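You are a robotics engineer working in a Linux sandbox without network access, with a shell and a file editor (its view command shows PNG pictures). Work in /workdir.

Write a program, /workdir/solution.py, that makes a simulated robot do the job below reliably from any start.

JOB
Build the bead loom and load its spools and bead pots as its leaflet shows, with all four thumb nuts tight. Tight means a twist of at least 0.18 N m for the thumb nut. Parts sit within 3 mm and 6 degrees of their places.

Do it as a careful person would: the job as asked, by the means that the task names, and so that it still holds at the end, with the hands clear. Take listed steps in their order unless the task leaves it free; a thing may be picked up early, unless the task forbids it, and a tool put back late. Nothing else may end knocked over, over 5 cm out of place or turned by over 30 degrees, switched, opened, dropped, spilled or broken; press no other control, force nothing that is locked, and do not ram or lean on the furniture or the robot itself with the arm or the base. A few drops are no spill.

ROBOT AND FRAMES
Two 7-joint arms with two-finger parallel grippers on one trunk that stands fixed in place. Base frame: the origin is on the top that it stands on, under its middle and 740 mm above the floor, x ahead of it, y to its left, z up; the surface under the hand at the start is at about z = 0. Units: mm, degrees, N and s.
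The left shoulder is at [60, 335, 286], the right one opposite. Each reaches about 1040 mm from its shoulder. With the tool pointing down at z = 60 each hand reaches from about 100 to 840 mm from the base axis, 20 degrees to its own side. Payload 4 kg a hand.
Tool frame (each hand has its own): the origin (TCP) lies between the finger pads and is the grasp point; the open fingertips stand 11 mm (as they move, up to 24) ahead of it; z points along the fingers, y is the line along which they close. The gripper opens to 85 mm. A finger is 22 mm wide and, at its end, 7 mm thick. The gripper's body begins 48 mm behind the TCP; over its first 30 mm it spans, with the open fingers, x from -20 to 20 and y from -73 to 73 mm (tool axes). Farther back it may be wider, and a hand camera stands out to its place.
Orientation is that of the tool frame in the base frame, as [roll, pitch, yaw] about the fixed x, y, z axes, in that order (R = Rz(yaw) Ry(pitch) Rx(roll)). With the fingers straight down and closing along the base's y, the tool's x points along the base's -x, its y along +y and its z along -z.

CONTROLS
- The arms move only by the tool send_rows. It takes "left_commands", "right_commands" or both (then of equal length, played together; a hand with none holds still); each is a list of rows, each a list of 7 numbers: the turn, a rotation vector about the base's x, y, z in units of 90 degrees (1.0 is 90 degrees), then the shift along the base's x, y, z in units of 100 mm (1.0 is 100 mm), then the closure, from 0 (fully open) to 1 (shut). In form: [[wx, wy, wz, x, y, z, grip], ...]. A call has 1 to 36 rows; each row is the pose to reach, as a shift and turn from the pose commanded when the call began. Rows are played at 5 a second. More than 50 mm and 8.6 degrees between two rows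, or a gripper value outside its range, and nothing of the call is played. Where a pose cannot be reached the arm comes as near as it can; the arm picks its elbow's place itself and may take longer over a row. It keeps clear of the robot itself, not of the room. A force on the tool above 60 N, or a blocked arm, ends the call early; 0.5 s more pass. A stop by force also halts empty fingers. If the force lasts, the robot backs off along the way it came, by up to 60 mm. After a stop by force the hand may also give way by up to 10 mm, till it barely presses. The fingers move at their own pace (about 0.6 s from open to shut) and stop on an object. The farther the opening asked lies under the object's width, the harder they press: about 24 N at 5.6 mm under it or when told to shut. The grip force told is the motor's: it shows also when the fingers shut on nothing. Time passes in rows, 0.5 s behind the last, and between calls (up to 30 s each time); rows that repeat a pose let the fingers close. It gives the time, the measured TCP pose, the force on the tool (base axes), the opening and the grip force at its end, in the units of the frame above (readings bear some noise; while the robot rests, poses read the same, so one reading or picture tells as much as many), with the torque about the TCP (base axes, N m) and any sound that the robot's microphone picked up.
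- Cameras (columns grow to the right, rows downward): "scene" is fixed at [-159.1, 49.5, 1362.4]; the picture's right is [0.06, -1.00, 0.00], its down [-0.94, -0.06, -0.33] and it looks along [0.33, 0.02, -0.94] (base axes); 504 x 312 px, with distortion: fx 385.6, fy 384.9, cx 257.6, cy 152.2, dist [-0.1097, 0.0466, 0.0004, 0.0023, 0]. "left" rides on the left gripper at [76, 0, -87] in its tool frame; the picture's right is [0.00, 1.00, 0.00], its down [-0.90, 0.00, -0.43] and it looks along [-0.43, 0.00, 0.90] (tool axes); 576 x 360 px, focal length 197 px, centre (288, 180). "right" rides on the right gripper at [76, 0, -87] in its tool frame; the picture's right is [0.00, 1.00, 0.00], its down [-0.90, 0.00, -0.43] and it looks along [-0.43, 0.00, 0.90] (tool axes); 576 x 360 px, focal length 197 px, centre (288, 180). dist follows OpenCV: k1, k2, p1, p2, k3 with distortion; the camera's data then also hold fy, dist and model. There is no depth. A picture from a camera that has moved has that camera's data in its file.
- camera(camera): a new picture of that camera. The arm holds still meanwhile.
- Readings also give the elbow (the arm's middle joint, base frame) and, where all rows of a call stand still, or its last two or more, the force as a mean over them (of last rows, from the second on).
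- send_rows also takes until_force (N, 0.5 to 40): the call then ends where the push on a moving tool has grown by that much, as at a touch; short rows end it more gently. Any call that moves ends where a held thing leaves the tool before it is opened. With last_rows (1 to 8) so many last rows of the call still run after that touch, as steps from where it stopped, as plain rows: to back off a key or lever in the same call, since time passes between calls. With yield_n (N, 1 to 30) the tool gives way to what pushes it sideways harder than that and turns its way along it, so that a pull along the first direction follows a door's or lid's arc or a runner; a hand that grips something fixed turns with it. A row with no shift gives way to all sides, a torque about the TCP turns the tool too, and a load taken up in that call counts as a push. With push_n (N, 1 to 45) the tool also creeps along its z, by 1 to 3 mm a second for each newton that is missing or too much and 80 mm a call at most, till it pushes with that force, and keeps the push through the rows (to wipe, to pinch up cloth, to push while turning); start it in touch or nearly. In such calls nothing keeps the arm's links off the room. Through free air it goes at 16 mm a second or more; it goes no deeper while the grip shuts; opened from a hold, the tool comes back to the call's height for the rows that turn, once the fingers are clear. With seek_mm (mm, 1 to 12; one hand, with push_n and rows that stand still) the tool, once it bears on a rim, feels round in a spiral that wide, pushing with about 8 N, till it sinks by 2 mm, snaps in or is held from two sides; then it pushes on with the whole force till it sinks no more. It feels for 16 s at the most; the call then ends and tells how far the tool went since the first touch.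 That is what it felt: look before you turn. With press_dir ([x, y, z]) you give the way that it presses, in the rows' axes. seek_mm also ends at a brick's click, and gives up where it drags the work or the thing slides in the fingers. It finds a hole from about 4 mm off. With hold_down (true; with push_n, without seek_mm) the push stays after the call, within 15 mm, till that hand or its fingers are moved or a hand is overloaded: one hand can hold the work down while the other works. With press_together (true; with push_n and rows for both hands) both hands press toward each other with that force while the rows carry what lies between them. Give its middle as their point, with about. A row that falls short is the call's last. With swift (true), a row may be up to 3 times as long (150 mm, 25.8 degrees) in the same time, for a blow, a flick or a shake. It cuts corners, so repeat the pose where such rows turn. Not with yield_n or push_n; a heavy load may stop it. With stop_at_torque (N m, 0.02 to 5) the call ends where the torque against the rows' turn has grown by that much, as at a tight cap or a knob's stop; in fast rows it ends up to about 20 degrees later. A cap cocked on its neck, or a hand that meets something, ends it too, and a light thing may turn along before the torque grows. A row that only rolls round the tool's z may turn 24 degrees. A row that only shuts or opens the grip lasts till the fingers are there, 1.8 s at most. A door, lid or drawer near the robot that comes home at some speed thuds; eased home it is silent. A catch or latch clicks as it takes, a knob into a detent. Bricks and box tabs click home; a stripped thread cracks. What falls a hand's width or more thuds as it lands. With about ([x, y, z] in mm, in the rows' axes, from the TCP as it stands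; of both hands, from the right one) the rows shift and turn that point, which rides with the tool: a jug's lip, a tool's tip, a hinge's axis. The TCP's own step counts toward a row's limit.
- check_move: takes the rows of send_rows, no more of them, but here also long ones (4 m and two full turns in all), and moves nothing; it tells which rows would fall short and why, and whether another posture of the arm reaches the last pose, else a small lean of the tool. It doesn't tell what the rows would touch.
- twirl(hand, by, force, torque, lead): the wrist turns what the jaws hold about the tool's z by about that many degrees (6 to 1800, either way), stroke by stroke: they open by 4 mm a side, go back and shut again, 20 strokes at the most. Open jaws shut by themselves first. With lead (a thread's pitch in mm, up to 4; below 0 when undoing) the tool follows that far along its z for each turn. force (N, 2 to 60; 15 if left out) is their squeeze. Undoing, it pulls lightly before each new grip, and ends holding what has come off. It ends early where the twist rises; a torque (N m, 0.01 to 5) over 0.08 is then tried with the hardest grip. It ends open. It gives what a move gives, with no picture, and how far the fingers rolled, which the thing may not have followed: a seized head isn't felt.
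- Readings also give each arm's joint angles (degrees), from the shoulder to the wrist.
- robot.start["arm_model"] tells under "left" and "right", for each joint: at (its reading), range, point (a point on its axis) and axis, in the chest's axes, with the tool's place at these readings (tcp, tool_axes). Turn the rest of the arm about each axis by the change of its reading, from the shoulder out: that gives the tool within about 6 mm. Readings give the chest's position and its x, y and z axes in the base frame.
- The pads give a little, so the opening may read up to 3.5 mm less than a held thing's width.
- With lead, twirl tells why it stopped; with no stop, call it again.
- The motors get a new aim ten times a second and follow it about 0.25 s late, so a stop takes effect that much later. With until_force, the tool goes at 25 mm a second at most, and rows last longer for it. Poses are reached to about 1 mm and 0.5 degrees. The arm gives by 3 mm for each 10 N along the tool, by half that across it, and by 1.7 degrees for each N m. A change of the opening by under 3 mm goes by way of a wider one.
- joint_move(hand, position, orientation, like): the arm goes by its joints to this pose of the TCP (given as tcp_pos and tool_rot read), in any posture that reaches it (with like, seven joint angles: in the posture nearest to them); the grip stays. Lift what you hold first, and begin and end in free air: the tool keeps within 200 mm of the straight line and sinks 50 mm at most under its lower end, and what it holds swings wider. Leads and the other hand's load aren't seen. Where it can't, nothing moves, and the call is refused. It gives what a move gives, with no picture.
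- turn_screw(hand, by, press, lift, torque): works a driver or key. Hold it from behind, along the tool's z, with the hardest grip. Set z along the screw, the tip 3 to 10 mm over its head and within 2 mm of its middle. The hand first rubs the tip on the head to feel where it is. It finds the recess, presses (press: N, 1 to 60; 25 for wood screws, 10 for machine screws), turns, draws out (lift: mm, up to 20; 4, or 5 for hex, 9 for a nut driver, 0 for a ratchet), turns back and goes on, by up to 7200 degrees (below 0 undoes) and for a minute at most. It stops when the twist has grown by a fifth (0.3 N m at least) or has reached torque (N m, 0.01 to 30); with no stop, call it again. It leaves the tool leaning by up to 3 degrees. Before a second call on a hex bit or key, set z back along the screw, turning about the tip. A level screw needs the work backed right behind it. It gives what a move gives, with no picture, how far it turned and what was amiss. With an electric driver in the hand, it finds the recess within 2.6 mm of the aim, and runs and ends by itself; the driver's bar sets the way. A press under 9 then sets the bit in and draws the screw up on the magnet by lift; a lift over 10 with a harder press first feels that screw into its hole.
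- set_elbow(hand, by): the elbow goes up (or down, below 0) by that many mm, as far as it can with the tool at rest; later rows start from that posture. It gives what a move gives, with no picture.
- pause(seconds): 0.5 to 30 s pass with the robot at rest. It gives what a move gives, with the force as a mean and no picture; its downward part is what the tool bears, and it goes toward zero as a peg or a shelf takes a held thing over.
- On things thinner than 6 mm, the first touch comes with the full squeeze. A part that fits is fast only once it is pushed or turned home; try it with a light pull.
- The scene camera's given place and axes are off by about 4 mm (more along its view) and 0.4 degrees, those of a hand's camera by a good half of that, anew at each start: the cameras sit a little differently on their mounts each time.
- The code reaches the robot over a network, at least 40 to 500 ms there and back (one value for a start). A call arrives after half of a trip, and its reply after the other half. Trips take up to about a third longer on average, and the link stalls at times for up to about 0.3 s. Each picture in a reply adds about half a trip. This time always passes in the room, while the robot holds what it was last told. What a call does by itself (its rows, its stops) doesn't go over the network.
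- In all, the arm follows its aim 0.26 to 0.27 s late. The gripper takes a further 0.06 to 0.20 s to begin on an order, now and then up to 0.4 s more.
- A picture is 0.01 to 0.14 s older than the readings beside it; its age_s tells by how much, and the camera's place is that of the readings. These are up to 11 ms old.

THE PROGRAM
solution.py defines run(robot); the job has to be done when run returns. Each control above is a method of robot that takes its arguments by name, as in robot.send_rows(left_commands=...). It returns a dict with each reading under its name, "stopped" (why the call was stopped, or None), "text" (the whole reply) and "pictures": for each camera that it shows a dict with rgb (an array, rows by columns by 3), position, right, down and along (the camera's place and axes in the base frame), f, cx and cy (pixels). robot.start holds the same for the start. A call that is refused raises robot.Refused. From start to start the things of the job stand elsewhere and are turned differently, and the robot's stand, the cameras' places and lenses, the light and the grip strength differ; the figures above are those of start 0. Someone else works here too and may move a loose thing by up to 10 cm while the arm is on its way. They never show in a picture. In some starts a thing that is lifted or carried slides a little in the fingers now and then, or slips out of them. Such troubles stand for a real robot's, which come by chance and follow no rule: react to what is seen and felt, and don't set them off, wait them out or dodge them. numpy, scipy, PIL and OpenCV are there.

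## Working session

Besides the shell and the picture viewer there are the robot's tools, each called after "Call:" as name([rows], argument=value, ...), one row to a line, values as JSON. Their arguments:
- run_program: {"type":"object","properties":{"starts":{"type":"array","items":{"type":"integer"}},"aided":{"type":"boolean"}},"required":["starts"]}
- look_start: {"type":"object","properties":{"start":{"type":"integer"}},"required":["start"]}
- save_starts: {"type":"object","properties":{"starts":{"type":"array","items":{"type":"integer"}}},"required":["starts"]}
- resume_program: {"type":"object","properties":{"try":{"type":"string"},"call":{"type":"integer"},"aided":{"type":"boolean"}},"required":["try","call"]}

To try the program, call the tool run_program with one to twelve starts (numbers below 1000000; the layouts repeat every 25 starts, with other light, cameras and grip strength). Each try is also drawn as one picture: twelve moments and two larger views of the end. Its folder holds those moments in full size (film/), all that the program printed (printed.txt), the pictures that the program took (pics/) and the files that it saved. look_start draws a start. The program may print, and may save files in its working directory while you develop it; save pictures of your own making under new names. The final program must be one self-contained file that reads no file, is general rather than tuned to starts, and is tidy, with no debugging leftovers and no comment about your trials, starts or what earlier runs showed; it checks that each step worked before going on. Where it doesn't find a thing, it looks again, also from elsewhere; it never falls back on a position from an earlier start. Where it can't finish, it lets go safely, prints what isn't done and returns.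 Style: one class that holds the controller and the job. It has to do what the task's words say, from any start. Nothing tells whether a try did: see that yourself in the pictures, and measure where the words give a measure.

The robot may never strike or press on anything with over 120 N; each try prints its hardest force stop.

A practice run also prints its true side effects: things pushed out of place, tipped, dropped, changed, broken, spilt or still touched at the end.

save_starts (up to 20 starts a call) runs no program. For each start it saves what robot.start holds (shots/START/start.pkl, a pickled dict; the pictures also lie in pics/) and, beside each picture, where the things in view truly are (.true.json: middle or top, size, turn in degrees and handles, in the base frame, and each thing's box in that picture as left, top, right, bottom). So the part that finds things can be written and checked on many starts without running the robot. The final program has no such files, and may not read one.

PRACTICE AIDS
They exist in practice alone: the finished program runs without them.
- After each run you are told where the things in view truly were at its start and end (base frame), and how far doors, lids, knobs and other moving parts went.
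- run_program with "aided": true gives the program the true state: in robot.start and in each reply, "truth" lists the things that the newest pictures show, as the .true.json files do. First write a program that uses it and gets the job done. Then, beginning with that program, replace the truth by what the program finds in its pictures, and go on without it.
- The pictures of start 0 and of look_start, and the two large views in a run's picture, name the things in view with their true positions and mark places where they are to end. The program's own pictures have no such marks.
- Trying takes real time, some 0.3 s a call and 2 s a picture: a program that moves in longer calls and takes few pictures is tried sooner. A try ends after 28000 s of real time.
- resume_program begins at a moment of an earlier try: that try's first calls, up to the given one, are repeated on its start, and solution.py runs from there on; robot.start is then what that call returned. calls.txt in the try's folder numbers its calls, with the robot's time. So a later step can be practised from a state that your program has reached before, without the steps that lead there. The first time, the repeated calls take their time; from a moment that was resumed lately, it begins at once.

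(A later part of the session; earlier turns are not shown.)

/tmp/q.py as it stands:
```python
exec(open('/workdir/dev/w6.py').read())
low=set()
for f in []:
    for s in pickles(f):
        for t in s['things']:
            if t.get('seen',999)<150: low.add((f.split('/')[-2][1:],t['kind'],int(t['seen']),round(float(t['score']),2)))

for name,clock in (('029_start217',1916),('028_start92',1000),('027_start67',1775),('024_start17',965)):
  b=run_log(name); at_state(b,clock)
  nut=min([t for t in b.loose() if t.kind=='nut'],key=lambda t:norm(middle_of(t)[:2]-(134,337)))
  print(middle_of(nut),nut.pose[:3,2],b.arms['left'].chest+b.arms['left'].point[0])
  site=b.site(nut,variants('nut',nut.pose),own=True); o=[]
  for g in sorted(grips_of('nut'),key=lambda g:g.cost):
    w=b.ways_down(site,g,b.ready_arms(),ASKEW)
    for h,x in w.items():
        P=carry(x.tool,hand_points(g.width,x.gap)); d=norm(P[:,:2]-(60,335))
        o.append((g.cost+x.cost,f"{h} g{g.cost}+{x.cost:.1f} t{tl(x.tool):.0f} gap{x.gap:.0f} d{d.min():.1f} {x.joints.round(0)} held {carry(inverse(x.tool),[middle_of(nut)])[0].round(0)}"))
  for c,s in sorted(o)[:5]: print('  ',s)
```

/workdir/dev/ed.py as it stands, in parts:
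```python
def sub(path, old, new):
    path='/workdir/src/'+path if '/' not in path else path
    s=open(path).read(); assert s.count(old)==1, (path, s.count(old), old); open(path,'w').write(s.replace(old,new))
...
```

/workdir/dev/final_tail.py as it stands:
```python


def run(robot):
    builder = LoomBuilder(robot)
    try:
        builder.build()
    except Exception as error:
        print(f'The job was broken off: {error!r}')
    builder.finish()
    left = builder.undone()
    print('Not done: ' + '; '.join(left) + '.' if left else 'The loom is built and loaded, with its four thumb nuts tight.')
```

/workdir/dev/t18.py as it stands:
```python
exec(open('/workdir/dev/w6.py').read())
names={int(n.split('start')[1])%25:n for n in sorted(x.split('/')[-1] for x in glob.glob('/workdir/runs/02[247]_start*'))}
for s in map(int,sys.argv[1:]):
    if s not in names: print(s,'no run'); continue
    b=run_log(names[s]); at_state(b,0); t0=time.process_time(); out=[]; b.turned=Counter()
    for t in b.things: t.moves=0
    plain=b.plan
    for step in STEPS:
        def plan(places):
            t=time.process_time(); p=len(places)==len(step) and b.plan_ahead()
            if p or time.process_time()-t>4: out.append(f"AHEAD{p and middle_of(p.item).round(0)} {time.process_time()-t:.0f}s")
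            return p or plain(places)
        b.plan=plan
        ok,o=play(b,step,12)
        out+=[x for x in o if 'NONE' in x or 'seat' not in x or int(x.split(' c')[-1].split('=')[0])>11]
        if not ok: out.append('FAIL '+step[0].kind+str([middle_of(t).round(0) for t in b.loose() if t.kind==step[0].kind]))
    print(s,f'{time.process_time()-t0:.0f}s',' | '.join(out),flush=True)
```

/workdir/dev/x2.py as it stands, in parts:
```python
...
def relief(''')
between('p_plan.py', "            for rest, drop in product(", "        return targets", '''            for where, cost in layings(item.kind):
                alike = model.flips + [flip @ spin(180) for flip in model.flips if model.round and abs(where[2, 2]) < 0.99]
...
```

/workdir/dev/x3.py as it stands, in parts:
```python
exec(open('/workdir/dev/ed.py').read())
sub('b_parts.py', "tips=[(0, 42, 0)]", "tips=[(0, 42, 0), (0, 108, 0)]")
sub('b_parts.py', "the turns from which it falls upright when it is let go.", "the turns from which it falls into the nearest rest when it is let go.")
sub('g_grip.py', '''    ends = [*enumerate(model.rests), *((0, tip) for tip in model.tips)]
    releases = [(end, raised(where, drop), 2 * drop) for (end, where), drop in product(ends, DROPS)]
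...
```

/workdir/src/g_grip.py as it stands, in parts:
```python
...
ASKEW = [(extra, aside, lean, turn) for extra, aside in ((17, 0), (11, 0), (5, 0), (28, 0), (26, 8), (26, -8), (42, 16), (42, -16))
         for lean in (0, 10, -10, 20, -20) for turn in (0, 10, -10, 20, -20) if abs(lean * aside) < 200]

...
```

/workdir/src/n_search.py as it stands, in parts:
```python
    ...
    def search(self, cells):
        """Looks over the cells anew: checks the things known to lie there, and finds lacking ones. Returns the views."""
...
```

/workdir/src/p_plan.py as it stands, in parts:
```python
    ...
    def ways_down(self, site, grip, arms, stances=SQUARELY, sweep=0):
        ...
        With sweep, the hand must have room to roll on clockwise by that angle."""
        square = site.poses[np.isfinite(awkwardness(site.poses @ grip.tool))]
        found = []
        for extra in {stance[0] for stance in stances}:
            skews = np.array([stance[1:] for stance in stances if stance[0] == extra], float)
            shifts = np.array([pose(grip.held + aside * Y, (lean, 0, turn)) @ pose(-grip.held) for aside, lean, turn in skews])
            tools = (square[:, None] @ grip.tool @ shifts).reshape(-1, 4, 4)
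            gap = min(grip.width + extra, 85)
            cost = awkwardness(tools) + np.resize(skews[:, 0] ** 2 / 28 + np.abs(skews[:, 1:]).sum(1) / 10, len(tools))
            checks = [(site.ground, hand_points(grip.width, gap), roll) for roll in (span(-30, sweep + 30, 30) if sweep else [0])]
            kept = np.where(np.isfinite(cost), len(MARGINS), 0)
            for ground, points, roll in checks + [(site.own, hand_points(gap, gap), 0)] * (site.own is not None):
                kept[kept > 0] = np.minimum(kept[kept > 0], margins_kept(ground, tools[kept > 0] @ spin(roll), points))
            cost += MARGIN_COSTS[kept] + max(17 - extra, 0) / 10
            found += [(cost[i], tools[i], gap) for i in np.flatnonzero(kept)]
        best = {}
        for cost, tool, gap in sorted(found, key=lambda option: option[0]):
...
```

```bash
cd /workdir; sed -i "s/for c,s in sorted(o)\[:5\]/for c,s in sorted(o)[:3]/" /tmp/q.py; for v in "(0, 4, -4, 20, -20)|(0, 10, -10, 20, -20)" "(0, 20, -20)|(0, 4, -4, 10, -10, 20, -20)" "(0, 7, -7, 20, -20)|(0, 10, -10, 20, -20)"; do
n=$(echo $v | md5sum | cut -c1-4); T=${v%|*}; L=${v#*|}
sed "1a ASKEW=[(extra, aside, lean, turn) for extra, aside in ((17, 0), (11, 0), (5, 0), (28, 0), (26, 8), (26, -8), (42, 16), (42, -16)) for lean in $L for turn in $T if abs(lean * aside) < 200]" /tmp/q.py > /tmp/q_$n.py; (echo "== $v"; python3 /tmp/q_$n.py | cut -c1-60) > /tmp/q_$n.txt & done; wait; cat /tmp/q_????.txt; nproc
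```

```text
== (0, 7, -7, 20, -20)|(0, 10, -10, 20, -20)
[134.47 336.8   11.86] [-0.83 -0.09  0.54] [ 60.  330.1 157.
   left g2+19.2 t48 gap68 d56.6 [-20.  27.   0. 130.  -0.  7
   left g2+20.0 t49 gap68 d61.1 [   3.   30.   30.  130.   -
   left g7+16.2 t50 gap52 d56.5 [  -0.   31.   30.  130.   -
[134.12 337.2   11.86] [-0.84 -0.06  0.54] [ 59.9 330.  157.
   left g2+17.1 t50 gap52 d57.5 [   1.   32.   30.  130.   -
   left g2+19.9 t48 gap68 d57.5 [   4.   29.   30.  131.   -
   left g2+19.9 t36 gap52 d54.6 [-26.  16.   0. 137.  -3.  6
[135.89 336.87  11.86] [-0.84 -0.07  0.54] [ 59.9 330.  157.
   left g2+16.1 t51 gap52 d56.7 [  -5.   32.   30.  130.  -1
   left g2+17.5 t36 gap52 d56.0 [-26.  16.   0. 137.  -3.  6
   right g1+19.2 t19 gap52 d51.4 [ 75.  61.   0.  34. -19.  
[134.44 337.22  11.86] [-0.84 -0.06  0.54] [ 60.  330.1 157.
   right g2+17.0 t19 gap52 d52.8 [ 74.  61.   0.  35. -19.  
   left g2+18.9 t36 gap52 d55.0 [-26.  16.   0. 137.  -3.  6
   left g1+21.9 t42 gap52 d56.4 [-10.  21.  30. 136. -12.  6
== (0, 20, -20)|(0, 4, -4, 10, -10, 20, -20)
[134.47 336.8   11.86] [-0.83 -0.09  0.54] [ 60.  330.1 157.
   left g2+20.0 t49 gap68 d61.1 [   3.   30.   30.  130.   -
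   left g2+24.1 t49 gap68 d58.3 [   3.   30.   30.  131.   -
   left g1+25.6 t49 gap68 d57.9 [   3.   30.   30.  131.   -
[134.12 337.2   11.86] [-0.84 -0.06  0.54] [ 59.9 330.  157.
   right g2+17.3 t19 gap52 d52.5 [ 74.  61.   0.  35. -19.  
   left g7+15.6 t51 gap52 d57.6 [  -5.   32.   30.  130.  -1
   left g2+23.6 t51 gap52 d55.4 [  -5.   32.   30.  130.  -1
[135.89 336.87  11.86] [-0.84 -0.07  0.54] [ 59.9 330.  157.
   left g2+16.1 t51 gap52 d56.7 [  -5.   32.   30.  130.  -1
   right g1+19.2 t19 gap52 d51.4 [ 75.  61.   0.  34. -19.  
   left g6+15.0 t51 gap52 d57.0 [  -5.   32.   30.  130.  -1
[134.44 337.22  11.86] [-0.84 -0.06  0.54] [ 60.  330.1 157.
   right g2+17.0 t19 gap52 d52.8 [ 74.  61.   0.  35. -19.  
   left g7+16.0 t51 gap52 d58.0 [  -4.   32.   30.  130.  -1
   left g2+22.9 t51 gap52 d55.8 [  -4.   32.   30.  130.  -1
== (0, 4, -4, 20, -20)|(0, 10, -10, 20, -20)
[134.47 336.8   11.86] [-0.83 -0.09  0.54] [ 60.  330.1 157.
   left g2+14.8 t34 gap68 d58.7 [-23.  14.   0. 137.  -1.  6
   right g2+17.6 t19 gap52 d53.1 [ 74.  62.   0.  33. -19.  
   left g1+19.3 t34 gap68 d60.8 [-23.  14.   0. 137.  -1.  6
[134.12 337.2   11.86] [-0.84 -0.06  0.54] [ 59.9 330.  157.
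   right g2+18.1 t18 gap43 d51.1 [ 81.  66.  30.  26. -44.  
   left g1+19.6 t34 gap68 d60.8 [-22.  14.   0. 137.  -1.  6
   left g2+19.6 t34 gap68 d58.8 [-22.  14.   0. 137.  -1.  6
[135.89 336.87  11.86] [-0.84 -0.07  0.54] [ 59.9 330.  157.
   left g2+16.1 t51 gap52 d56.7 [  -5.   32.   30.  130.  -1
   left g2+17.7 t52 gap52 d56.6 [  -5.   33.   30.  130.  -1
   right g1+19.2 t19 gap52 d51.4 [ 75.  61.   0.  34. -19.  
[134.44 337.22  11.86] [-0.84 -0.06  0.54] [ 60.  330.1 157.
   right g2+16.7 t18 gap43 d51.5 [ 75.  66.   0.  25. -17.  
   left g1+19.3 t41 gap52 d57.2 [-10.  21.  30. 136. -12.  6
   left g7+16.0 t51 gap52 d58.0 [  -4.   32.   30.  130.  -1
2
```

```bash
cd /workdir; python3 - <<'E'
exec(open('/workdir/dev/ed.py').read())
sub('g_grip.py',"for turn in (0, 10, -10, 20, -20) if","for turn in (0, 4, -4, 20, -20) if")
sub('p_plan.py',"""skews[:, 0] ** 2 / 28 + np.abs(skews[:, 1:]).sum(1) / 10""","""np.abs(skews[:, 0] / 6.5) ** 3 + np.abs(skews[:, 1:]).sum(1) / 10""")
E
(timeout 200 python3 dev/t18.py 17 4 13 > /tmp/t18a.txt 2>&1 &) ; (timeout 200 python3 dev/t18.py 7 1 9 > /tmp/t18b.txt 2>&1 &); cat src/a_geom.py src/b_parts.py src/c_arm.py
```

```text
"""Builds the bead loom and loads its bead pots and spools as its leaflet shows.

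Units are mm, degrees and N. A pose is a 4 x 4 matrix in the robot's base frame.
"""
from collections import Counter
from functools import cache
from itertools import islice, product
from types import SimpleNamespace

import cv2
import numpy as np
from scipy import ndimage
from scipy.sparse.csgraph import dijkstra
from scipy.spatial import KDTree
from scipy.spatial.transform import Rotation

# ---------------------------------------------------------------- geometry


def pose(shift=(0, 0, 0), turn=(0, 0, 0)):
    """The pose with this position and this rotation vector."""
    m = np.eye(4)
    m[:3, :3] = Rotation.from_rotvec(turn, degrees=True).as_matrix()
    m[:3, 3] = shift
    return m


def spin(yaw):
    return pose(turn=(0, 0, yaw))


def pitch(angle):
    return pose(turn=(0, angle, 0))


def raised(m, height):
    """A pose, or each of many, moved straight up."""
    m = m.copy()
    m[..., 2, 3] += height
    return m


def inverse(m):
    return np.linalg.inv(m)


def carry(m, points):
    """Points taken out of the frame m (or out of each of many)."""
    return np.asarray(points, float) @ np.swapaxes(m[..., :3, :3], -1, -2) + m[..., None, :3, 3]


def turn_between(a, b):
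    """The rotation vector, in base axes, that turns the pose a into b."""
    return Rotation.from_matrix(b[..., :3, :3] @ np.swapaxes(a[..., :3, :3], -1, -2)).as_rotvec(degrees=True)


def norm(v):
    return np.linalg.norm(v, axis=-1)


def grid(*axes):
    return np.stack(np.meshgrid(*axes, indexing='ij'), -1).reshape(-1, len(axes)).astype(float)


def span(low, high, step):
    """Evenly spread values from low to high, at most step apart."""
    return np.linspace(low, high, int(np.ceil((high - low) / step)) + 1)


def box(low, high, stuff):
    low, high = np.array(low, float), np.array(high, float)
    return SimpleNamespace(round=False, centre=(low + high) / 2, half=(high - low) / 2, stuff=stuff)


def rod(radius, z0, z1, stuff, x=0, y=0):
    """A cylinder along z."""
    return SimpleNamespace(round=True, centre=np.array([x, y, (z0 + z1) / 2]),
                           half=np.array([radius, radius, (z1 - z0) / 2]), stuff=stuff)


def inside(solids, points):
    found = np.zeros(len(points), bool)
    for s in solids:
        d = np.abs(points - s.centre)
        if s.round:
            found |= (norm(d[:, :2]) < s.half[0]) & (d[:, 2] < s.half[2])
        else:
            found |= (d < s.half).all(1)
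    return found


def ray_entry(s, eye, rays, shrink=0.0):
    """Where each ray eye + t * ray enters the solid, as t; infinite where it misses."""
    origin, half = eye - s.centre, s.half - shrink
    rays = np.where(np.abs(rays) < 1e-9, 1e-9, rays)
    a, b = (-half - origin) / rays, (half - origin) / rays
    near, far = np.minimum(a, b), np.maximum(a, b)
    if s.round:
        square = (rays[:, :2] ** 2).sum(1)
        middle = -(rays[:, :2] @ origin[:2]) / square
        chord = np.sqrt(np.maximum(middle ** 2 - (origin[:2] @ origin[:2] - half[0] ** 2) / square, 0))
        enter, leave = np.maximum(middle - chord, near[:, 2]), np.minimum(middle + chord, far[:, 2])
    else:
        enter, leave = near.max(1), far.min(1)
    return np.where((enter < leave) & (enter > 0), enter, np.inf)


def skin(s, step):
    """Points all over a solid's surface."""
    z = span(-s.half[2], s.half[2], step)
    if not s.round:
        points = grid(span(-s.half[0], s.half[0], step), span(-s.half[1], s.half[1], step), z)
        return s.centre + points[(np.abs(points) > s.half - 1e-6).any(1)]
    rings = [(s.half[0], h) for h in z] + [(r, h) for r in span(0, s.half[0], step)[:-1] for h in z[[0, -1]]]
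    return s.centre + np.vstack([circle(r, max(int(2 * np.pi * r / step), 8))[0] + (0, 0, h) for r, h in rings])


def prism(profile, half, step):
    """Points all over a body with this outline in y and z, from -half to half in x."""
    profile = np.array(profile, np.float32)
    rim = np.vstack([np.linspace(a, b, int(norm(b - a) / step) + 1, endpoint=False)
                     for a, b in zip(profile, np.roll(profile, -1, 0))])
    face = grid(*(span(low, high, step) for low, high in zip(profile.min(0), profile.max(0))))
    face = face[[cv2.pointPolygonTest(profile, point, False) > 0 for point in face]]
    return np.vstack([np.insert(rim, 0, x, 1) for x in span(-half, half, step)] + [np.insert(face, 0, x, 1) for x in (-half, half)])


def circle(radius, count):
    """Points round the z axis, with their tangents and outward directions."""
    angle = (np.arange(count) + 0.5) * 2 * np.pi / count
    out = np.c_[np.cos(angle), np.sin(angle), np.zeros(count)]
    return radius * out, np.cross((0, 0, 1), out), out


def sharp_edges(solids, step):
    """Points on the outer edges of a body made of solids, with their tangents."""
    found = []
    for s in solids:
        if s.round:
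            points, along, out = circle(s.half[0], max(int(2 * np.pi * s.half[0] / step), 8))
            found += [(s.centre + points + (0, 0, z), along, out, np.cross(out, along))
                      for z in (-s.half[2], s.half[2])]
            continue
        for axis in range(3):
            along, u, v = np.roll(np.eye(3), -axis, 0)
            count = max(int(2 * s.half[axis] / step), 2)
            line = s.centre + np.outer((np.arange(count) + 0.5) / count * 2 - 1, along * s.half)
            found += [(line + (i * u + j * v) * s.half, *np.tile([[along], [u], [v]], (1, count, 1)))
                      for i in (-1, 1) for j in (-1, 1)]
    points, along, u, v = (np.vstack(column) for column in zip(*found))
    filled = sum(inside(solids, points + 0.3 * (i * u + j * v)).astype(int) for i in (-1, 1) for j in (-1, 1))
    return points[filled % 2 == 1], along[filled % 2 == 1]


# ---------------------------------------------------------------- the kit


def shape(solids, holes=(), grips=(), lifts=(), rests=((0, 0, 0),), leans=(), tips=(), flips=(),
          upended=0.0, step=3.0, round_about_z=False):
    """The model of a part.

    holes: (x, y, z, radius) of each hole's mouth.
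    grips: (point, closing axis, width, how far the fingertips go past the point).
    lifts: more such grips, good only for taking it out of a tight place.
    rests: the turns in which it can lie; the first one is upright.
    leans: the turns in which it may lean on something.
    tips: the turns from which it falls into the nearest rest when it is let go.
    flips: the poses, other than turns about z of a round part, in which it looks the same.
    upended: what to add to its score when it is fitted upside down, for a fair comparison with the upright fit.
    """
    points, along = sharp_edges([s for s in solids if s.stuff != 'coil'], step)
    for x, y, z, radius in holes:
        rim, tangent, _ = circle(radius, max(int(2 * np.pi * radius / step), 10))
        points, along = np.vstack([points, rim + (x, y, z)]), np.vstack([along, tangent])
    cloud = np.vstack([skin(s, 1.4 * step) for s in solids])
    middle = (cloud.min(0) + cloud.max(0)) / 2
    core = grid(*(span(low + 1, high - 1, step) for low, high in zip(cloud.min(0), cloud.max(0))))

    def laid(turns):
        poses = [pose(turn=turn) @ pose(-middle) for turn in turns]
        return [raised(m, -carry(m, cloud)[:, 2].min()) for m in poses]

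    return SimpleNamespace(solids=solids, holes=holes, grips=grips, lifts=lifts, edge_points=points, edge_along=along,
                           cloud=cloud, core=core[inside(solids, core)], middle=middle,
                           radius=norm(cloud - middle).max(), step=step, rests=laid(rests), leans=laid(leans), tips=laid(tips),
                           flips=[np.eye(4), *flips], upended=upended, round=round_about_z)


def pot(colour):
    return shape([rod(13, 0, 25, colour), rod(14, 25, 31, colour)],
                 grips=[((0, 0, 26), Y, 28, 12)], lifts=[((0, 0, 15.5), Z, 31, 6)],
                 rests=[(0, 0, 0), (0, 88, 0), (0, 180, 0)], upended=-0.04, round_about_z=True)


def spool(colour):
    return shape([rod(13.5, 0, 2, 'white'), rod(12, 2, 34, colour), rod(13.5, 34, 36, 'white')],
                 holes=[(0, 0, 0, 3.5), (0, 0, 36, 3.5)],
                 grips=[((0, 0, 32), Y, 26.5, 16)], lifts=[((0, 0, 18), Z, 36, 6)],
                 rests=[(0, 0, 0), (0, 90, 0)], flips=[pose((0, 0, 36), (0, 180, 0))], round_about_z=True)


X, Y, Z = np.eye(3)
STUDS = [(u, v) for u in (78, -78) for v in (26, -54)]
SHAPES = {
    'base': shape([box((-145, -70, 0), (145, 70, 18), 'wood')]
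                  + [rod(3, 18, 94, 'steel', u, v) for u, v in STUDS]
                  + [rod(3, 18, 30, 'wood', u / 78 * 102, v) for u, v in STUDS],
                  holes=[(u, -26, 18, 14.5) for u in (-40, 0, 40)] + [(u, 50, 18, 4.1) for u in (-28, 28)], step=4.5),
    'rack': shape([box((-140, -16, 0), (140, 16, 14), 'wood')]
                  + [rod(2.3, 14, 20, 'steel', u, 0) for u in (-81, -27, 27, 81)],
                  holes=[(u, 0, 14, 4.1) for u in (-122, 122)], flips=[spin(180)], step=4.5),
    'cheek': shape([box((-35.5, -8, 0), (-13.5, 8, 52), 'walnut'), box((-13.5, -8, 0), (15, 8, 35), 'walnut'),
                    box((15, -8, 0), (24, 8, 23), 'walnut'), box((24, -8, 0), (35.5, 8, 35), 'walnut')],
                   holes=[(-24.5, 0, 52, 3.45), (-0.5, 0, 35, 3.45)],
                   grips=[((-24.5, 0, 36), Y, 16, 16), ((-24.5, 0, 44), Y, 16, 6), ((-4, 0, 26), Y, 16, 12)],
                   lifts=[((0, 0, 24), X, 71, 6), ((-24.5, 0, 46), X, 22, 6), ((29.5, 0, 28), Y, 16, 8)],
                   rests=[(0, 0, 0), (90, 0, 0), (-90, 0, 0), (0, -90, 0), (0, 90, 0), (0, 160.9, 0)]),
    'roller': shape([rod(10, -30.5, 30.5, 'wood'), rod(4, -52, 52, 'steel'),
                     rod(12.3, 52, 62.5, 'black'), rod(12.3, -62.5, -52, 'black')],
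                    grips=[((0, 0, z), Y, 20, 6) for z in (0, -16, 16)], lifts=[((0, 0, z), Y, 23.5, 6) for z in (-57, 57)],
                    rests=[(0, 90, 0)], flips=[pitch(180)], round_about_z=True),
    'comb': shape([box((-10, -52, 0), (10, 52, 12), 'wood'), box((-3.5, -26, 12), (3.5, 26, 19), 'coil')],
                  holes=[(0, y, z, 3.5) for y in (-40, 40) for z in (0, 12)],
                  grips=[((0, y, 6), X, 20, 3.5) for y in (0, -18, 18)] + [((0, y, 9), X, 20, 3) for y in (0, -18, 18)],
                  lifts=[((0, y, 16.5), X, 7.2, 2.4) for y in (0, -14, 14)]
                  + [((0, 0, 9.5), Z, 19, 6), ((-0.25, 0, 6.25), pitch(-133)[:3, 0], 23, 6)],
                  rests=[(0, 0, 0), (0, 90, 0), (0, 133, 0)], tips=[(0, 42, 0), (0, 108, 0)], flips=[spin(180)]),
    'nut': shape([rod(9, 0, 6, 'brass'), rod(12.9, 6, 16, 'brass')], holes=[(0, 0, 0, 3), (0, 0, 16, 3)],
                 grips=[((0, 0, z), Y, 25.7, depth) for z, depth in ((11, 4.5), (8.5, 3), (13, 3))], lifts=[((0, 0, 8), Z, 16, 6)],
                 rests=[(0, 0, 0), (0, 57, 0), (0, 90, 0), (0, 180, 0)], leans=[(0, 28, 0), (0, 140, 0)],
                 upended=0.11, step=2.5, round_about_z=True),
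    'pin': shape([rod(3.4, 0, 13, 'steel'), rod(8, 13, 23, 'black'), rod(3, 23, 62, 'steel')],
                 grips=[((0, 0, 44), Y, 6, 13), ((0, 0, 21.5), Y, 16, 4)], lifts=[((0, 0, 18), Y, 16, 4), ((0, 0, 31), Z, 62, 3)],
                 rests=[(0, 0, 0), (0, 97, 0)], leans=[(0, 72, 0), (0, 45, 0)], step=2.0, round_about_z=True),
    'leaflet': shape([box((6, -210, -2), (303, 210, 0), 'white')], step=9.0),
    'red pot': pot('red'), 'white pot': pot('white'), 'teal pot': pot('teal'),
    'blue spool': spool('blue'), 'yellow spool': spool('yellow'),
}

# Each stuff's brightness, red less green and green less blue (logarithms, from the green mat's), and their spread.
COLOURS = {
    'mat': ((-0.2, 0, 0), (0.7, 0.03, 0.04)),
    'grey mat': ((0, 0.06, -0.04), (0.7, 0.03, 0.05)),
    'wood': ((-0.1, 0.23, 0.18), (0.6, 0.045, 0.07)),
    'walnut': ((-0.8, 0.44, 0.21), (0.6, 0.075, 0.11)),
    'brass': ((-0.45, 0.23, 0.54), (0.7, 0.05, 0.12)),
    'steel': ((-0.3, 0.11, 0.02), (0.6, 0.09, 0.15)),
    'coil': ((-0.3, 0.14, 0), (0.4, 0.05, 0.08)),
    'black': ((-1.15, 0.08, -0.04), (0.4, 0.06, 0.11)),
    'white': ((0.3, 0.065, -0.095), (0.4, 0.02, 0.03)),
    'yellow': ((-0.3, 0.28, 0.78), (0.5, 0.04, 0.2)),
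    'red': ((-0.7, 1.0, 0), (0.5, 0.3, 0.07)),
    'teal': ((-0.55, -0.7, -0.12), (0.45, 0.25, 0.06)),
    'blue': ((-0.8, -0.3, -0.5), (0.55, 0.12, 0.12)),
}

# The leaflet's steps: the part, its seat on the loom's base, and how far it slides down into it.
STEPS = [
    [('cheek', pose((u / 78 * 102.5, v, 18), (0, 0, 0 if u > 0 else 180)), 76) for u, v in STUDS],
    [('roller', pose((u, -14, 45), (90, 0, 0)), 12) for u in (122, -122)],
    [('comb', pose((u, -14, 70)), 24) for u in (78, -78)],
    [('nut', pose((u, v, 82)), 5.6) for u, v in STUDS],
    [(name, pose((u, -26, 5.5)), 12.5) for name, u in (('red pot', -40), ('white pot', 0), ('teal pot', 40))],
    [('pin', pose((u, 50, 5)), 13) for u in (-28, 28)],
    [(name, pose((u, 50, 28)), 39) for name, u in (('blue spool', -28), ('yellow spool', 28))],
]
STEPS = [[SimpleNamespace(kind=kind, seat=seat, depth=depth, number=number)
          for number, (kind, seat, depth) in enumerate(step)] for step in STEPS]
PLACES = [place for step in STEPS for place in step]
KIT = Counter(place.kind for place in PLACES)
THREAD = 6.4    # a nut slides down its stud to this height above its seat; the rest takes turning
RUN_DOWN = 1980     # degrees by which a nut can be turned briskly, of about 2160
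STROKE = 70     # degrees a time, for the rest
LIGHT_GRIP = 22     # the gap to ask for on a nut that is being spun
TWIST = 0.25    # N m, well over the 0.18 that count as tight
TIME_LIMIT = 5400   # s, about twice what the job takes

# The room, from the far left corner of the green mat.
MAT = (330, 605)
WALLS = (230, 39)
LEAFLETS = [pose((5, y, 0), (0, -60, 0)) for y in (-306, -903)]     # roughly
NEIGHBOUR = -640    # the things of another job lie to the right of this

# ---------------------------------------------------------------- the robot's body

DOWN = pitch(180)
MOUNT = np.array([[0, -0.9027, -0.4303, 75.67], [1, 0, 0, 0], [0, -0.4303, 0.9027, -87], [0, 0, 0, 1]])
WRIST = 310             # from the TCP back to the wrist's middle
COLUMN = 47             # the radius of an arm's column
ELBOW = 76              # the radius of an elbow
TRAVEL = 130            # the hand's lowest point crosses the table at this height
ALL_JOINTS, BUT_SWIVEL = [0, 1, 2, 3, 4, 5, 6], [0, 1, 3, 4, 5, 6]
PARKED = (0, -25, 0, 60, 0, 60)
HIGH_POSTURES = [(15, 95, 70), (-5, 95, 55), (-20, 120, 80)]     # shoulder, elbow and wrist, for getting round things


def fingertip(gap):
    """How far the fingertips stand ahead of the TCP."""
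    return np.sqrt(57.5 ** 2 - (gap / 2 - 5.7) ** 2) - 33


def hand_boxes(shut, wide):
    """The hand as boxes (low corner, high corner) in the tool's frame, for y >= 0, as its gap goes
    from shut to wide: first the fingers and the palm, then what is mounted on the wrist."""
    y, out, tip, back = shut / 2, wide / 2, fingertip(shut), fingertip(wide)
    return np.array([[(-11.5, y, back - 38), (11.5, out + 7.5, tip)],
                     [(-11, y, back - 40), (11, out + 13.5, tip - 6)],
                     [(-17, y, back - 52), (17, out + 34, tip - 35)],
                     [(-20, 4 + shut / 5, -95), (20, 63 + 0.16 * wide, tip - 50)],
                     [(-20, 0, -100), (20, 40, -48)],
                     [(-59, 0, -125), (-28, 23, -78)],
                     [(36, 0, -123), (100, 25, -77)],
                     [(30, 0, -183), (88, 49, -140)]])


@cache
def hand_points(shut, wide):
    """Points all over the hand as its gap goes from shut to wide."""
    y, out, tip, back = shut / 2, wide / 2, fingertip(shut), fingertip(wide)
    knuckle = min(61 + 0.17 * wide, 68)
    finger = [(y, tip), (y + 7.5, tip), (out + 7.5, back), (out + 7.5, back - 6), (out + 13.5, back - 6),
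              (out + 13.5, back - 38), (y, back - 38)]
    link = [(y, tip - 38), (y + 13.5, tip - 36), (out + 29, back - 43), (out + 31, back - 48), (knuckle, -57 - 0.27 * shut),
            (knuckle, -70 - 0.27 * wide), (41, -100), (0, -100), (0, -48)]
    palm = [(y + 1, tip - 42), (out + 15, back - 42), (41, -75), (41, -130), (0, -130), (0, -48)]
    half = np.vstack([prism(finger, 11.3, 4), prism(link, 15, 7), prism(palm, 20, 8)])
    mounted = [skin(box(low * (1, 0, 1) - high * Y, high, 'black'), 9) for low, high in hand_boxes(shut, wide)[5:]]
    return np.vstack([half, half * (1, -1, 1), skin(rod(39, -135, -92, 'black'), 9), *mounted])


def corners(boxes):
    """The corners of hand boxes and of their mirror images."""
    picks = grid((0, 1), (0, 1), (0, 1))
    points = (boxes[:, :1] + picks * (boxes[:, 1:] - boxes[:, :1])).reshape(-1, 3)
    return np.vstack([points, points * (1, -1, 1)])


def box_distance(boxes, points):
    """Signed distance of points in the tool's frame from the nearest hand box."""
    x, y, z = (points[..., k].astype(np.float32) for k in range(3))
    y = np.abs(y)
    least = np.full(x.shape, np.inf, np.float32)
    for low, high in boxes.astype(np.float32):
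        dx, dz = np.maximum(low[0] - x, x - high[0]), np.maximum(low[2] - z, z - high[2])
        dy = np.maximum(low[1] - y, y - high[1]) if low[1] > 0 else y - high[1]
        outer = np.sqrt(np.maximum(dx, 0) ** 2 + np.maximum(dy, 0) ** 2 + np.maximum(dz, 0) ** 2)
        least = np.minimum(least, outer + np.minimum(np.maximum(np.maximum(dx, dy), dz), 0))
    return least


def balls(points, radius):
    """Rows of x, y, z and radius."""
    points = np.asarray(points, float)
    return np.concatenate([points, np.full(points.shape[:-1] + (1,), float(radius))], -1)


def forward(arm, joints):
    """For rows of joint angles: the tool's poses, and each joint's point and axis."""
    joints = np.atleast_2d(joints)
    turn, shift = np.tile(np.eye(3), (len(joints), 1, 1)), np.tile(arm.chest, (len(joints), 1))
    points, axes = [], []
    for j, (axis, point) in enumerate(zip(arm.axis, arm.point)):
        cross = np.cross(np.eye(3), axis)
        angle = np.radians(joints[:, j] - arm.at[j])[:, None, None]
        points.append(turn @ point + shift)
        axes.append(turn @ axis)
        turn = turn @ (np.eye(3) + np.sin(angle) * cross + (1 - np.cos(angle)) * cross @ cross)
        shift = points[-1] - turn @ point
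    tools = np.tile(np.eye(4), (len(joints), 1, 1))
    tools[:, :3, :3], tools[:, :3, 3] = turn @ arm.tool_axes.T, turn @ arm.tcp + shift
    return tools, np.stack(points, 1), np.stack(axes, 1)


def approach(arm, joints, tools, free, rounds):
    """The joint angles, brought toward the tool poses with the least change of the free joints;
    and whether each pose is reached inside the joints' ranges."""
    joints = np.array(np.broadcast_to(joints, (len(tools), 7)), float)
    low, high = arm.range[:, 0] + (2, 2, 2, 23, 2, 2, 8), arm.range[:, 1] - (2, 2, 2, 2, 2, 2, 8)
    for _ in range(rounds):
        now, points, axes = forward(arm, joints)
        miss = np.c_[tools[:, :3, 3] - now[:, :3, 3], 300 * np.radians(turn_between(now, tools))]
        moves = np.concatenate([np.cross(axes, now[:, None, :3, 3] - points), 300 * axes], 2)[:, free]
        change = np.degrees(moves @ np.linalg.solve(moves.transpose(0, 2, 1) @ moves + 25 * np.eye(6), miss[..., None]))
        joints[:, free] += change[..., 0] / np.maximum(np.abs(change).max(1) / 25, 1)
        joints[:, :6] = np.clip(joints[:, :6], low[:6], high[:6])
    return joints, (norm(miss) < 0.5) & (joints[:, 6] > low[6]) & (joints[:, 6] < high[6])


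def solve_joints(arm, tools, swivel=0.0):
    """Elbow-up joint angles for the tool poses, with the third joint at swivel; and whether each pose is reached."""
    wrist = tools[:, :3, 3] - WRIST * tools[:, :3, 2] - arm.chest - arm.point[0]
    joints = np.tile([0.0, 30, 0, 100, 0, 60, 0], (len(tools), 1))
    joints[:, 2] = swivel
    joints[:, 0] = np.degrees(np.arctan2(wrist[:, 1], wrist[:, 0])) * np.sign(arm.axis[0, 2])
    now, _, axes = forward(arm, joints)
    across = np.cross(now[:, :3, 0], tools[:, :3, 0]) + np.cross(now[:, :3, 1], tools[:, :3, 1])
    aligned = (now[:, :3, :2] * tools[:, :3, :2]).sum((1, 2))
    joints[:, 6] = np.degrees(np.arctan2((across * axes[:, 6]).sum(1), aligned))
    joints = approach(arm, joints, tools, BUT_SWIVEL, 14)[0]
    joints[:, 6] = (joints[:, 6] + 180) % 360 - 180
    return approach(arm, joints, tools, BUT_SWIVEL, 1)


def follow(arm, joints, path):
    """Where the arm's own choice of posture takes the joints along a path of tool poses; and whether it gets there."""
    for tools in path:
        joints = approach(arm, joints, tools, ALL_JOINTS, 1)[0]
    return approach(arm, joints, path[-1], ALL_JOINTS, 3)


def arm_balls(arm, joints):
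    """Balls that cover the arm from its shoulder to the gripper's body, for rows of joint angles."""
    tools, points, _ = forward(arm, joints)
    flange = tools[:, :3, 3] - 130 * tools[:, :3, 2]
    links = [(points[:, 1], points[:, 3], 54, 9), (points[:, 3], points[:, 5], 48, 7), (points[:, 5], flange, 42, 7)]
    return np.concatenate([balls(np.linspace(a, b, count + 1, axis=1)[:, 1:], radius)
                           for a, b, radius, count in links] + [balls(points[:, 3:4], ELBOW)], 1)


def stand_balls(arms):
    """Balls that cover the arms' columns and the mast between them."""
    found = [balls(grid([0], [0], range(0, 1000, 25)), 20), balls(grid([0], [0], (10, 40)), 52),
             balls(grid(range(-90, 31, 20), (-12, 12), (85, 110)), 28)]
    for arm in arms:
        x, y, _ = arm.chest + arm.point[0]
        found += [balls(grid([x], [y], range(0, 160, 20)), COLUMN), balls(grid([x], [y], range(180, 310, 25)), COLUMN + 5)]
    return np.vstack(found)
```

```bash
cd /workdir; cat src/d_view.py src/e_fit.py; cat src/[a-y]_*.py dev/final_tail.py > /tmp/final.py; python3 - <<'E'
import ast,re,collections
s=open('/tmp/final.py').read(); t=ast.parse(s)
names=collections.Counter(re.findall(r'[A-Za-z_]\w*',s))
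defs=[n.name for n in ast.walk(t) if isinstance(n,(ast.FunctionDef,ast.ClassDef))]
consts=[x.id for n in t.body if isinstance(n,ast.Assign) for tt in n.targets for x in ast.walk(tt) if isinstance(x,ast.Name)]
imps=[(a.asname or a.name) for n in t.body if isinstance(n,(ast.Import,ast.ImportFrom)) for a in n.names]
print('unused',[d for d in defs+consts+imps if names[d]<2])
attrs=collections.Counter(n.attr for n in ast.walk(t) if isinstance(n,ast.Attribute) and isinstance(n.ctx,ast.Load))
st={n.attr for n in ast.walk(t) if isinstance(n,ast.Attribute) and isinstance(n.ctx,ast.Store)}|{k.arg for n in ast.walk(t) if isinstance(n,ast.Call) and getattr(n.func,'id','')=='SimpleNamespace' for k in n.keywords if k.arg}
print('attrs never read',[a for a in st if not attrs[a]])
print([l for l in s.splitlines() if re.search(r'print\(|open\(|truth|pickle|debug|trial|start \d',l)])
print(max(len(l) for l in s.splitlines()))
E
python3 -m pyflakes /tmp/final.py 2>&1 | head
```

```text
# ---------------------------------------------------------------- pictures

FOCAL = 196.6
SIZE = np.array([576, 360])


def project(camera, points):
    """Pixels and depths of points in a hand camera."""
    local = (points - camera[:3, 3]) @ camera[:3, :3]
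    return FOCAL * local[..., :2] / np.maximum(local[..., 2:], 1e-3) + (SIZE - 1) / 2, local[..., 2]


def pixel_rays(camera, pixels):
    """The rays through pixels, scaled to unit depth."""
    return np.c_[(pixels - (SIZE - 1) / 2) / FOCAL, np.ones(len(pixels))] @ camera[:3, :3].T


def hand_screen(mount, gap, margin):
    """For each pixel, the depth at which the camera's own hand hides the view."""
    rays = pixel_rays(mount, grid(np.arange(0.5, SIZE[1], 2), np.arange(0.5, SIZE[0], 2))[:, ::-1])
    depth = np.full(len(rays), 1e4)
    for low, high in [*hand_boxes(gap, gap)[:5], ((-20, 0, -100), (20, 80 * gap / 85, -30))]:
        for side in (1, -1):
            solid = box(low, high, 'black')
            solid.centre[1] *= side
            depth = np.minimum(depth, ray_entry(solid, mount[:3, 3], rays))
    depth = cv2.resize(depth.reshape(SIZE[::-1] // 2).astype(np.float32), SIZE, interpolation=cv2.INTER_NEAREST)
    return cv2.erode(depth, np.ones((2 * margin + 1, 2 * margin + 1)))


def screened(screen, camera, occluders):
    """The screen with these balls painted in."""
    screen = screen.copy()
    pixels, depth = project(camera, occluders[:, :3])
    for (u, v), d, radius in zip(pixels, depth, occluders[:, 3]):
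        if d > radius and abs(u) < 2000 and abs(v) < 2000:
            disc = cv2.circle(np.full_like(screen, 1e4), (int(u), int(v)), int(FOCAL * radius / d), float(d), -1)
            np.minimum(screen, disc, out=screen)
    return screen


def sample(image, pixels, nearest=False):
    """The image's values at any array of pixels."""
    flat = pixels.reshape(-1, 2).astype(np.float32)
    count = len(flat)
    flat = np.resize(flat, (count // 256 + 1, 256, 2))
    values = cv2.remap(image, flat, None, cv2.INTER_NEAREST if nearest else cv2.INTER_LINEAR)
    return values.reshape((-1,) + image.shape[2:])[:count].reshape(pixels.shape[:-1] + image.shape[2:])


def sharpened(rgb):
    """The picture, sharpened till its edges are about as steep as a good camera's."""
    def steepness(image):
        slope = np.hypot(*np.gradient(image.mean(2)))
        return np.sort(slope, None)[-3000:].mean()

    rgb = rgb.astype(np.float32)
    detail, soft = rgb - cv2.GaussianBlur(rgb, (0, 0), 1.0), steepness(cv2.GaussianBlur(rgb, (0, 0), 1.5))
    amounts = [0, 1, 2, 3.5]
    amount = np.interp(2.3 * soft, [steepness(rgb + k * detail) for k in amounts], amounts)
    return np.maximum(rgb + np.float32(amount) * detail, 0)


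def light_at(view, pixels):
    """The logarithm of the picture's values, in which a shadow changes no colour."""
    return np.log(sample(view.rgb, pixels) + 10)


def sighted(view, points):
    """Pixels and depths of points, and which of them are in the picture and clear of the robot."""
    pixels, depth = project(view.camera, points)
    framed = (np.abs(pixels - (SIZE - 1) / 2) < SIZE / 2 - 4).all(-1) & (depth > 30)
    return pixels, depth, framed & (depth < sample(view.screen, pixels, nearest=True))


def find_mat(views):
    """The green mat's far left corner: the mat is cooler in colour than the wood all round it."""
    step, band = 2, 5
    xs, ys = np.arange(0, 760, step), np.arange(-400, 1100, step)
    points = grid(xs, ys, [0]).reshape(len(xs), len(ys), 3)
    contrast, weight = np.zeros((2, 2, len(xs), len(ys)), np.float32)
    for view in views:
        pixels, depth, clear = sighted(view, points)
        warmth = light_at(view, pixels) @ (1, 0, -1)
        for axis in (0, 1):
            smooth = ndimage.uniform_filter1d(warmth, band, axis)
            good = ndimage.minimum_filter1d(clear & (depth < 750), 2 * band + 1, axis) * (300 / np.maximum(depth, 200)) ** 2
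            contrast[axis] += good * np.clip(np.roll(smooth, -3, axis) - np.roll(smooth, 3, axis), -0.5, 0.5)
            weight[axis] += good
    rise = contrast / (weight + 0.05)
    deep, wide = (int(length / step) for length in MAT)
    across = ndimage.uniform_filter1d(rise[0], wide, 1, mode='constant', origin=(wide - 1) // 2) * wide
    along = ndimage.uniform_filter1d(rise[1], deep, 0, mode='constant', origin=(deep - 1) // 2) * deep
    score = (across - np.roll(across, deep, 0) + 2 * along - np.roll(along, wide, 1)) * (ys > 360) * (xs > MAT[0])[:, None]
    i, j = np.unravel_index(score.argmax(), score.shape)
    return np.array([xs[i], ys[j]], float) if min(across[i, j], along[i, j]) > 10 else None


# ---------------------------------------------------------------- fitting models to pictures

LYING = np.array([4, 4, 1e-3, 1e-3, 1e-3, 8])       # how far a fit may shift and turn a thing, along x, y and z
LEVEL = np.array([4, 4, 4, 1e-3, 1e-3, 8])
LOOSE = np.array([4, 4, 4, 10, 10, 10])
HELD = np.array([0.7, 0.7, 0.7, 1, 1, 1])


def thing(kind, where):
    return SimpleNamespace(kind=kind, pose=where, place=None, moves=0, misses=0)


def middle_of(item):
    return carry(item.pose, [SHAPES[item.kind].middle])[0]


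def cloud_of(item):
    return carry(item.pose, SHAPES[item.kind].cloud)


def variants(kind, where):
    """All poses in which a thing looks as it does in this one; a round thing's in steps, from one with y level."""
    model, turns = SHAPES[kind], [np.eye(4)]
    if model.round:
        level = np.degrees(np.arctan2(where[2, 1], where[2, 0])) if abs(where[2, 2]) < 0.999 else 0
        turns = [spin(level + angle) for angle in range(0, 360, 15)]
    return np.array([where @ turn @ flip for turn in turns for flip in model.flips])


def depth_of(item, eye, rays, shrink=0.0):
    """Where rays from the eye enter each of the thing's solids."""
    turn = item.pose[:3, :3]
    return np.array([ray_entry(s, (eye - item.pose[:3, 3]) @ turn, rays @ turn, shrink) for s in SHAPES[item.kind].solids])


def hidden_by(items, eye, points, shrink):
    hidden, rays = np.zeros(len(points), bool), points - eye
    for item in items:
        offset = middle_of(item) - eye
        near = norm(np.cross(rays, offset)) < SHAPES[item.kind].radius * norm(rays)
        if near.any():
            hidden[near] |= depth_of(item, eye, rays[near], shrink).min(0) < 1
    return hidden


def outline(item, eye):
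    """Points on the thing's edges and on its round parts' sides as seen from the eye, with their tangents."""
    model = SHAPES[item.kind]
    points, along = [model.edge_points], [model.edge_along]
    local = (eye - item.pose[:3, 3]) @ item.pose[:3, :3]
    for s in model.solids:
        offset = (local - s.centre)[:2]
        if s.round and norm(offset) > s.half[0]:
            angle, z = grid(np.arctan2(*offset[::-1]) + np.arccos(s.half[0] / norm(offset)) * np.array([-1, 1]),
                            span(1 - s.half[2], s.half[2] - 1, model.step) if s.half[2] > 2 else []).T
            points.append(s.centre + np.c_[s.half[0] * np.cos(angle), s.half[0] * np.sin(angle), z])
            along.append(np.tile(Z, (len(z), 1)))
    points, along = carry(item.pose, np.vstack(points)), np.vstack(along) @ item.pose[:3, :3].T
    shown = ~hidden_by([item], eye, points, 0.15)
    return points[shown], along[shown]


def match_edges(item, view, others, reach):
    """Looks across the thing's outline for the picture's edges, up to reach pixels away."""
    eye = view.camera[:3, 3]
    points, along = outline(item, eye)
    pixels, depth, clear = sighted(view, points)
    tangent = project(view.camera, points + 0.1 * along)[0] - pixels
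    scale = norm(tangent) / 0.1
    clear &= scale * depth > 0.3 * FOCAL
    clear[clear] = ~hidden_by(others, eye, points[clear], -1.0)
    if clear.sum() < 4:
        return None
    points, pixels, depth, tangent = points[clear], pixels[clear], depth[clear], tangent[clear] / scale[clear, None] * 10
    normal = tangent[:, ::-1] * (1, -1)
    steps = np.arange(-reach - 1, reach + 1.1, 0.5)
    across = pixels[:, None] + steps[:, None] * normal[:, None]
    profile = sum(sample(view.rgb, across + k * tangent[:, None]) for k in (-1, 0, 1)) / 3
    slope = norm((profile[:, 2:] - profile[:, :-2]) / (profile.mean(1, keepdims=True) + 10))
    steps, before, here, after = steps[2:-2], slope[:, :-2], slope[:, 1:-1], slope[:, 2:]
    appeal = ((here > before) & (here >= after)) * here / (here + 0.15) * np.exp(-(steps / reach) ** 2)
    best = np.arange(len(points)), appeal.argmax(1)
    a, b, c = before[best], here[best], after[best]
    offset = steps[best[1]] + np.clip(0.25 * (a - c) / np.minimum(a - 2 * b + c, -1e-6), -0.5, 0.5)
    strength = np.clip((b - 0.03) / 0.12, 0, 1) * (appeal[best] > 0)
    pull = np.c_[FOCAL * normal, -((pixels - (SIZE - 1) / 2) * normal).sum(1)] / depth[:, None] @ view.camera[:3, :3].T
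    return SimpleNamespace(view=view, points=points, pull=pull, offset=offset, strength=strength)


def best_views(item, views, count):
    """The views that show most of the thing from nearest."""
    cloud = SHAPES[item.kind].cloud
    cloud = carry(item.pose, cloud[::len(cloud) // 40 + 1])
    worth = [np.mean(sighted(view, cloud)[2] / norm(cloud - view.camera[:3, 3])) for view in views]
    return [views[i] for i in np.argsort(worth)[::-1][:count] if worth[i] > max(worth) / 4]


def lever(matches, frame):
    """How each edge's offset changes as the points shift and turn about a frame's axes."""
    turning = np.radians(np.cross(matches.points - frame[:3, 3], matches.pull))
    return np.c_[matches.pull @ frame[:3, :3], turning @ frame[:3, :3]]


def robust_step(levers, offsets, strengths, spread, strayed, reach):
    """The step that best brings edges onto their matches, held back by the spread expected of the whole fit."""
    step = np.zeros(len(spread))
    for width in (0.6 * reach, 0.4 * reach, 0.25 * reach):
        weight = strengths / (1 + ((offsets - levers @ step) / width) ** 2) ** 2
        normal = levers.T * weight @ levers + np.diag(2 / spread ** 2)
        step = np.linalg.solve(normal, levers.T @ (weight * offsets) - 2 * strayed / spread ** 2)
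    return step


def fit(item, views, others=(), spread=LYING, reaches=(4, 3, 2, 1.5, 1.5)):
    """The thing, moved till its outline lies on the pictures' edges.
    Its support is the share of the outline that then does."""
    item, strayed = thing(item.kind, item.pose), np.zeros(6)
    item.support = item.seen = 0.0
    for reach in reaches:
        found = [m for m in (match_edges(item, view, others, reach) for view in views) if m]
        if not found:
            break
        frame = pose(middle_of(item))
        levers = np.vstack([lever(m, frame) for m in found])
        offsets, strengths = np.hstack([m.offset for m in found]), np.hstack([m.strength for m in found])
        step = robust_step(levers, offsets, strengths, spread, strayed, reach)
        strayed += step
        item.pose = frame @ pose(step[:3], step[3:]) @ inverse(frame) @ item.pose
        item.support = np.mean(strengths * np.exp(-((offsets - levers @ step) / 0.8) ** 2))
        item.seen = len(offsets)
    return item


def fit_mounts(items, views, others=(), reaches=(6, 4, 3, 2, 1.5, 1.5)):
    """Finds how the cameras really sit on the hands, together with the poses of things that lie on the table."""
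    arms = list({view.arm.hand: view.arm for view in views}.values())
    spread = np.r_[np.tile([2.5, 2.5, 5, 0.25, 0.25, 0.25], len(arms)), np.tile(LYING, len(items))]
    for reach in reaches:
        frames = [pose(middle_of(item)) for item in items]
        levers, offsets, strengths = [], [], []
        for i, item in enumerate(items):
            for m in (match_edges(item, view, [o for o in others if o is not item], reach)
                      for view in best_views(item, views, len(views))):
                if m:
                    rows = np.zeros((len(m.offset), len(arms) + len(items), 6))
                    rows[:, [arm is m.view.arm for arm in arms].index(True)] = -lever(m, m.view.camera)
                    rows[:, len(arms) + i] = lever(m, frames[i])
                    levers.append(rows.reshape(len(rows), -1))
                    offsets.append(m.offset)
                    strengths.append(m.strength / 4)
        strayed = np.zeros((len(arms) + len(items), 6))
        for k, arm in enumerate(arms):
            error = inverse(MOUNT) @ arm.mount
            strayed[k] = np.r_[error[:3, 3], turn_between(np.eye(4), error)]
        steps = robust_step(np.vstack(levers), np.hstack(offsets), np.hstack(strengths), spread, strayed.ravel(), reach)
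        steps = [pose(step[:3], step[3:]) for step in steps.reshape(-1, 6)]
        for arm, step in zip(arms, steps):
            arm.mount = arm.mount @ step
        for item, frame, step in zip(items, frames, steps[len(arms):]):
            item.pose = frame @ step @ inverse(frame) @ item.pose
        for view in views:
            view.camera = view.tool @ view.arm.mount


unused ['__init__']
attrs never read ['put', 'holes']
["        print(f'The job was broken off: {error!r}')", "    print('Not done: ' + '; '.join(left) + '.' if left else 'The loom is built and loaded, with its four thumb nuts tight.')"]
142
python3.13: No module named pyflakes
```

```bash
cd /workdir; sleep 100; cat /tmp/t18a.txt /tmp/t18b.txt
```

```text
17 63s cheek 0>0 l c13=g1+3+1 t18/15 11s | nut 57>57 r c41=g1+18+1 t18/18 9s
7 82s pin 78>0 r c26=g2+6+10 t17/60 3s
```

```bash
cd /workdir; sleep 70; cat /tmp/t18a.txt /tmp/t18b.txt; pgrep -f t18.py
```

```text
17 63s cheek 0>0 l c13=g1+3+1 t18/15 11s | nut 57>57 r c41=g1+18+1 t18/18 9s
4 57s comb 0>0 l c12=g1+3+0 t10/0 9s
7 82s pin 78>0 r c26=g2+6+10 t17/60 3s
1 81s nut 0>seat l c12=g1+6+6 t45/45 5s | nut 90>57 r c29=g0+4+3 t10/33 8s
25929
25931
25932
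25935
```

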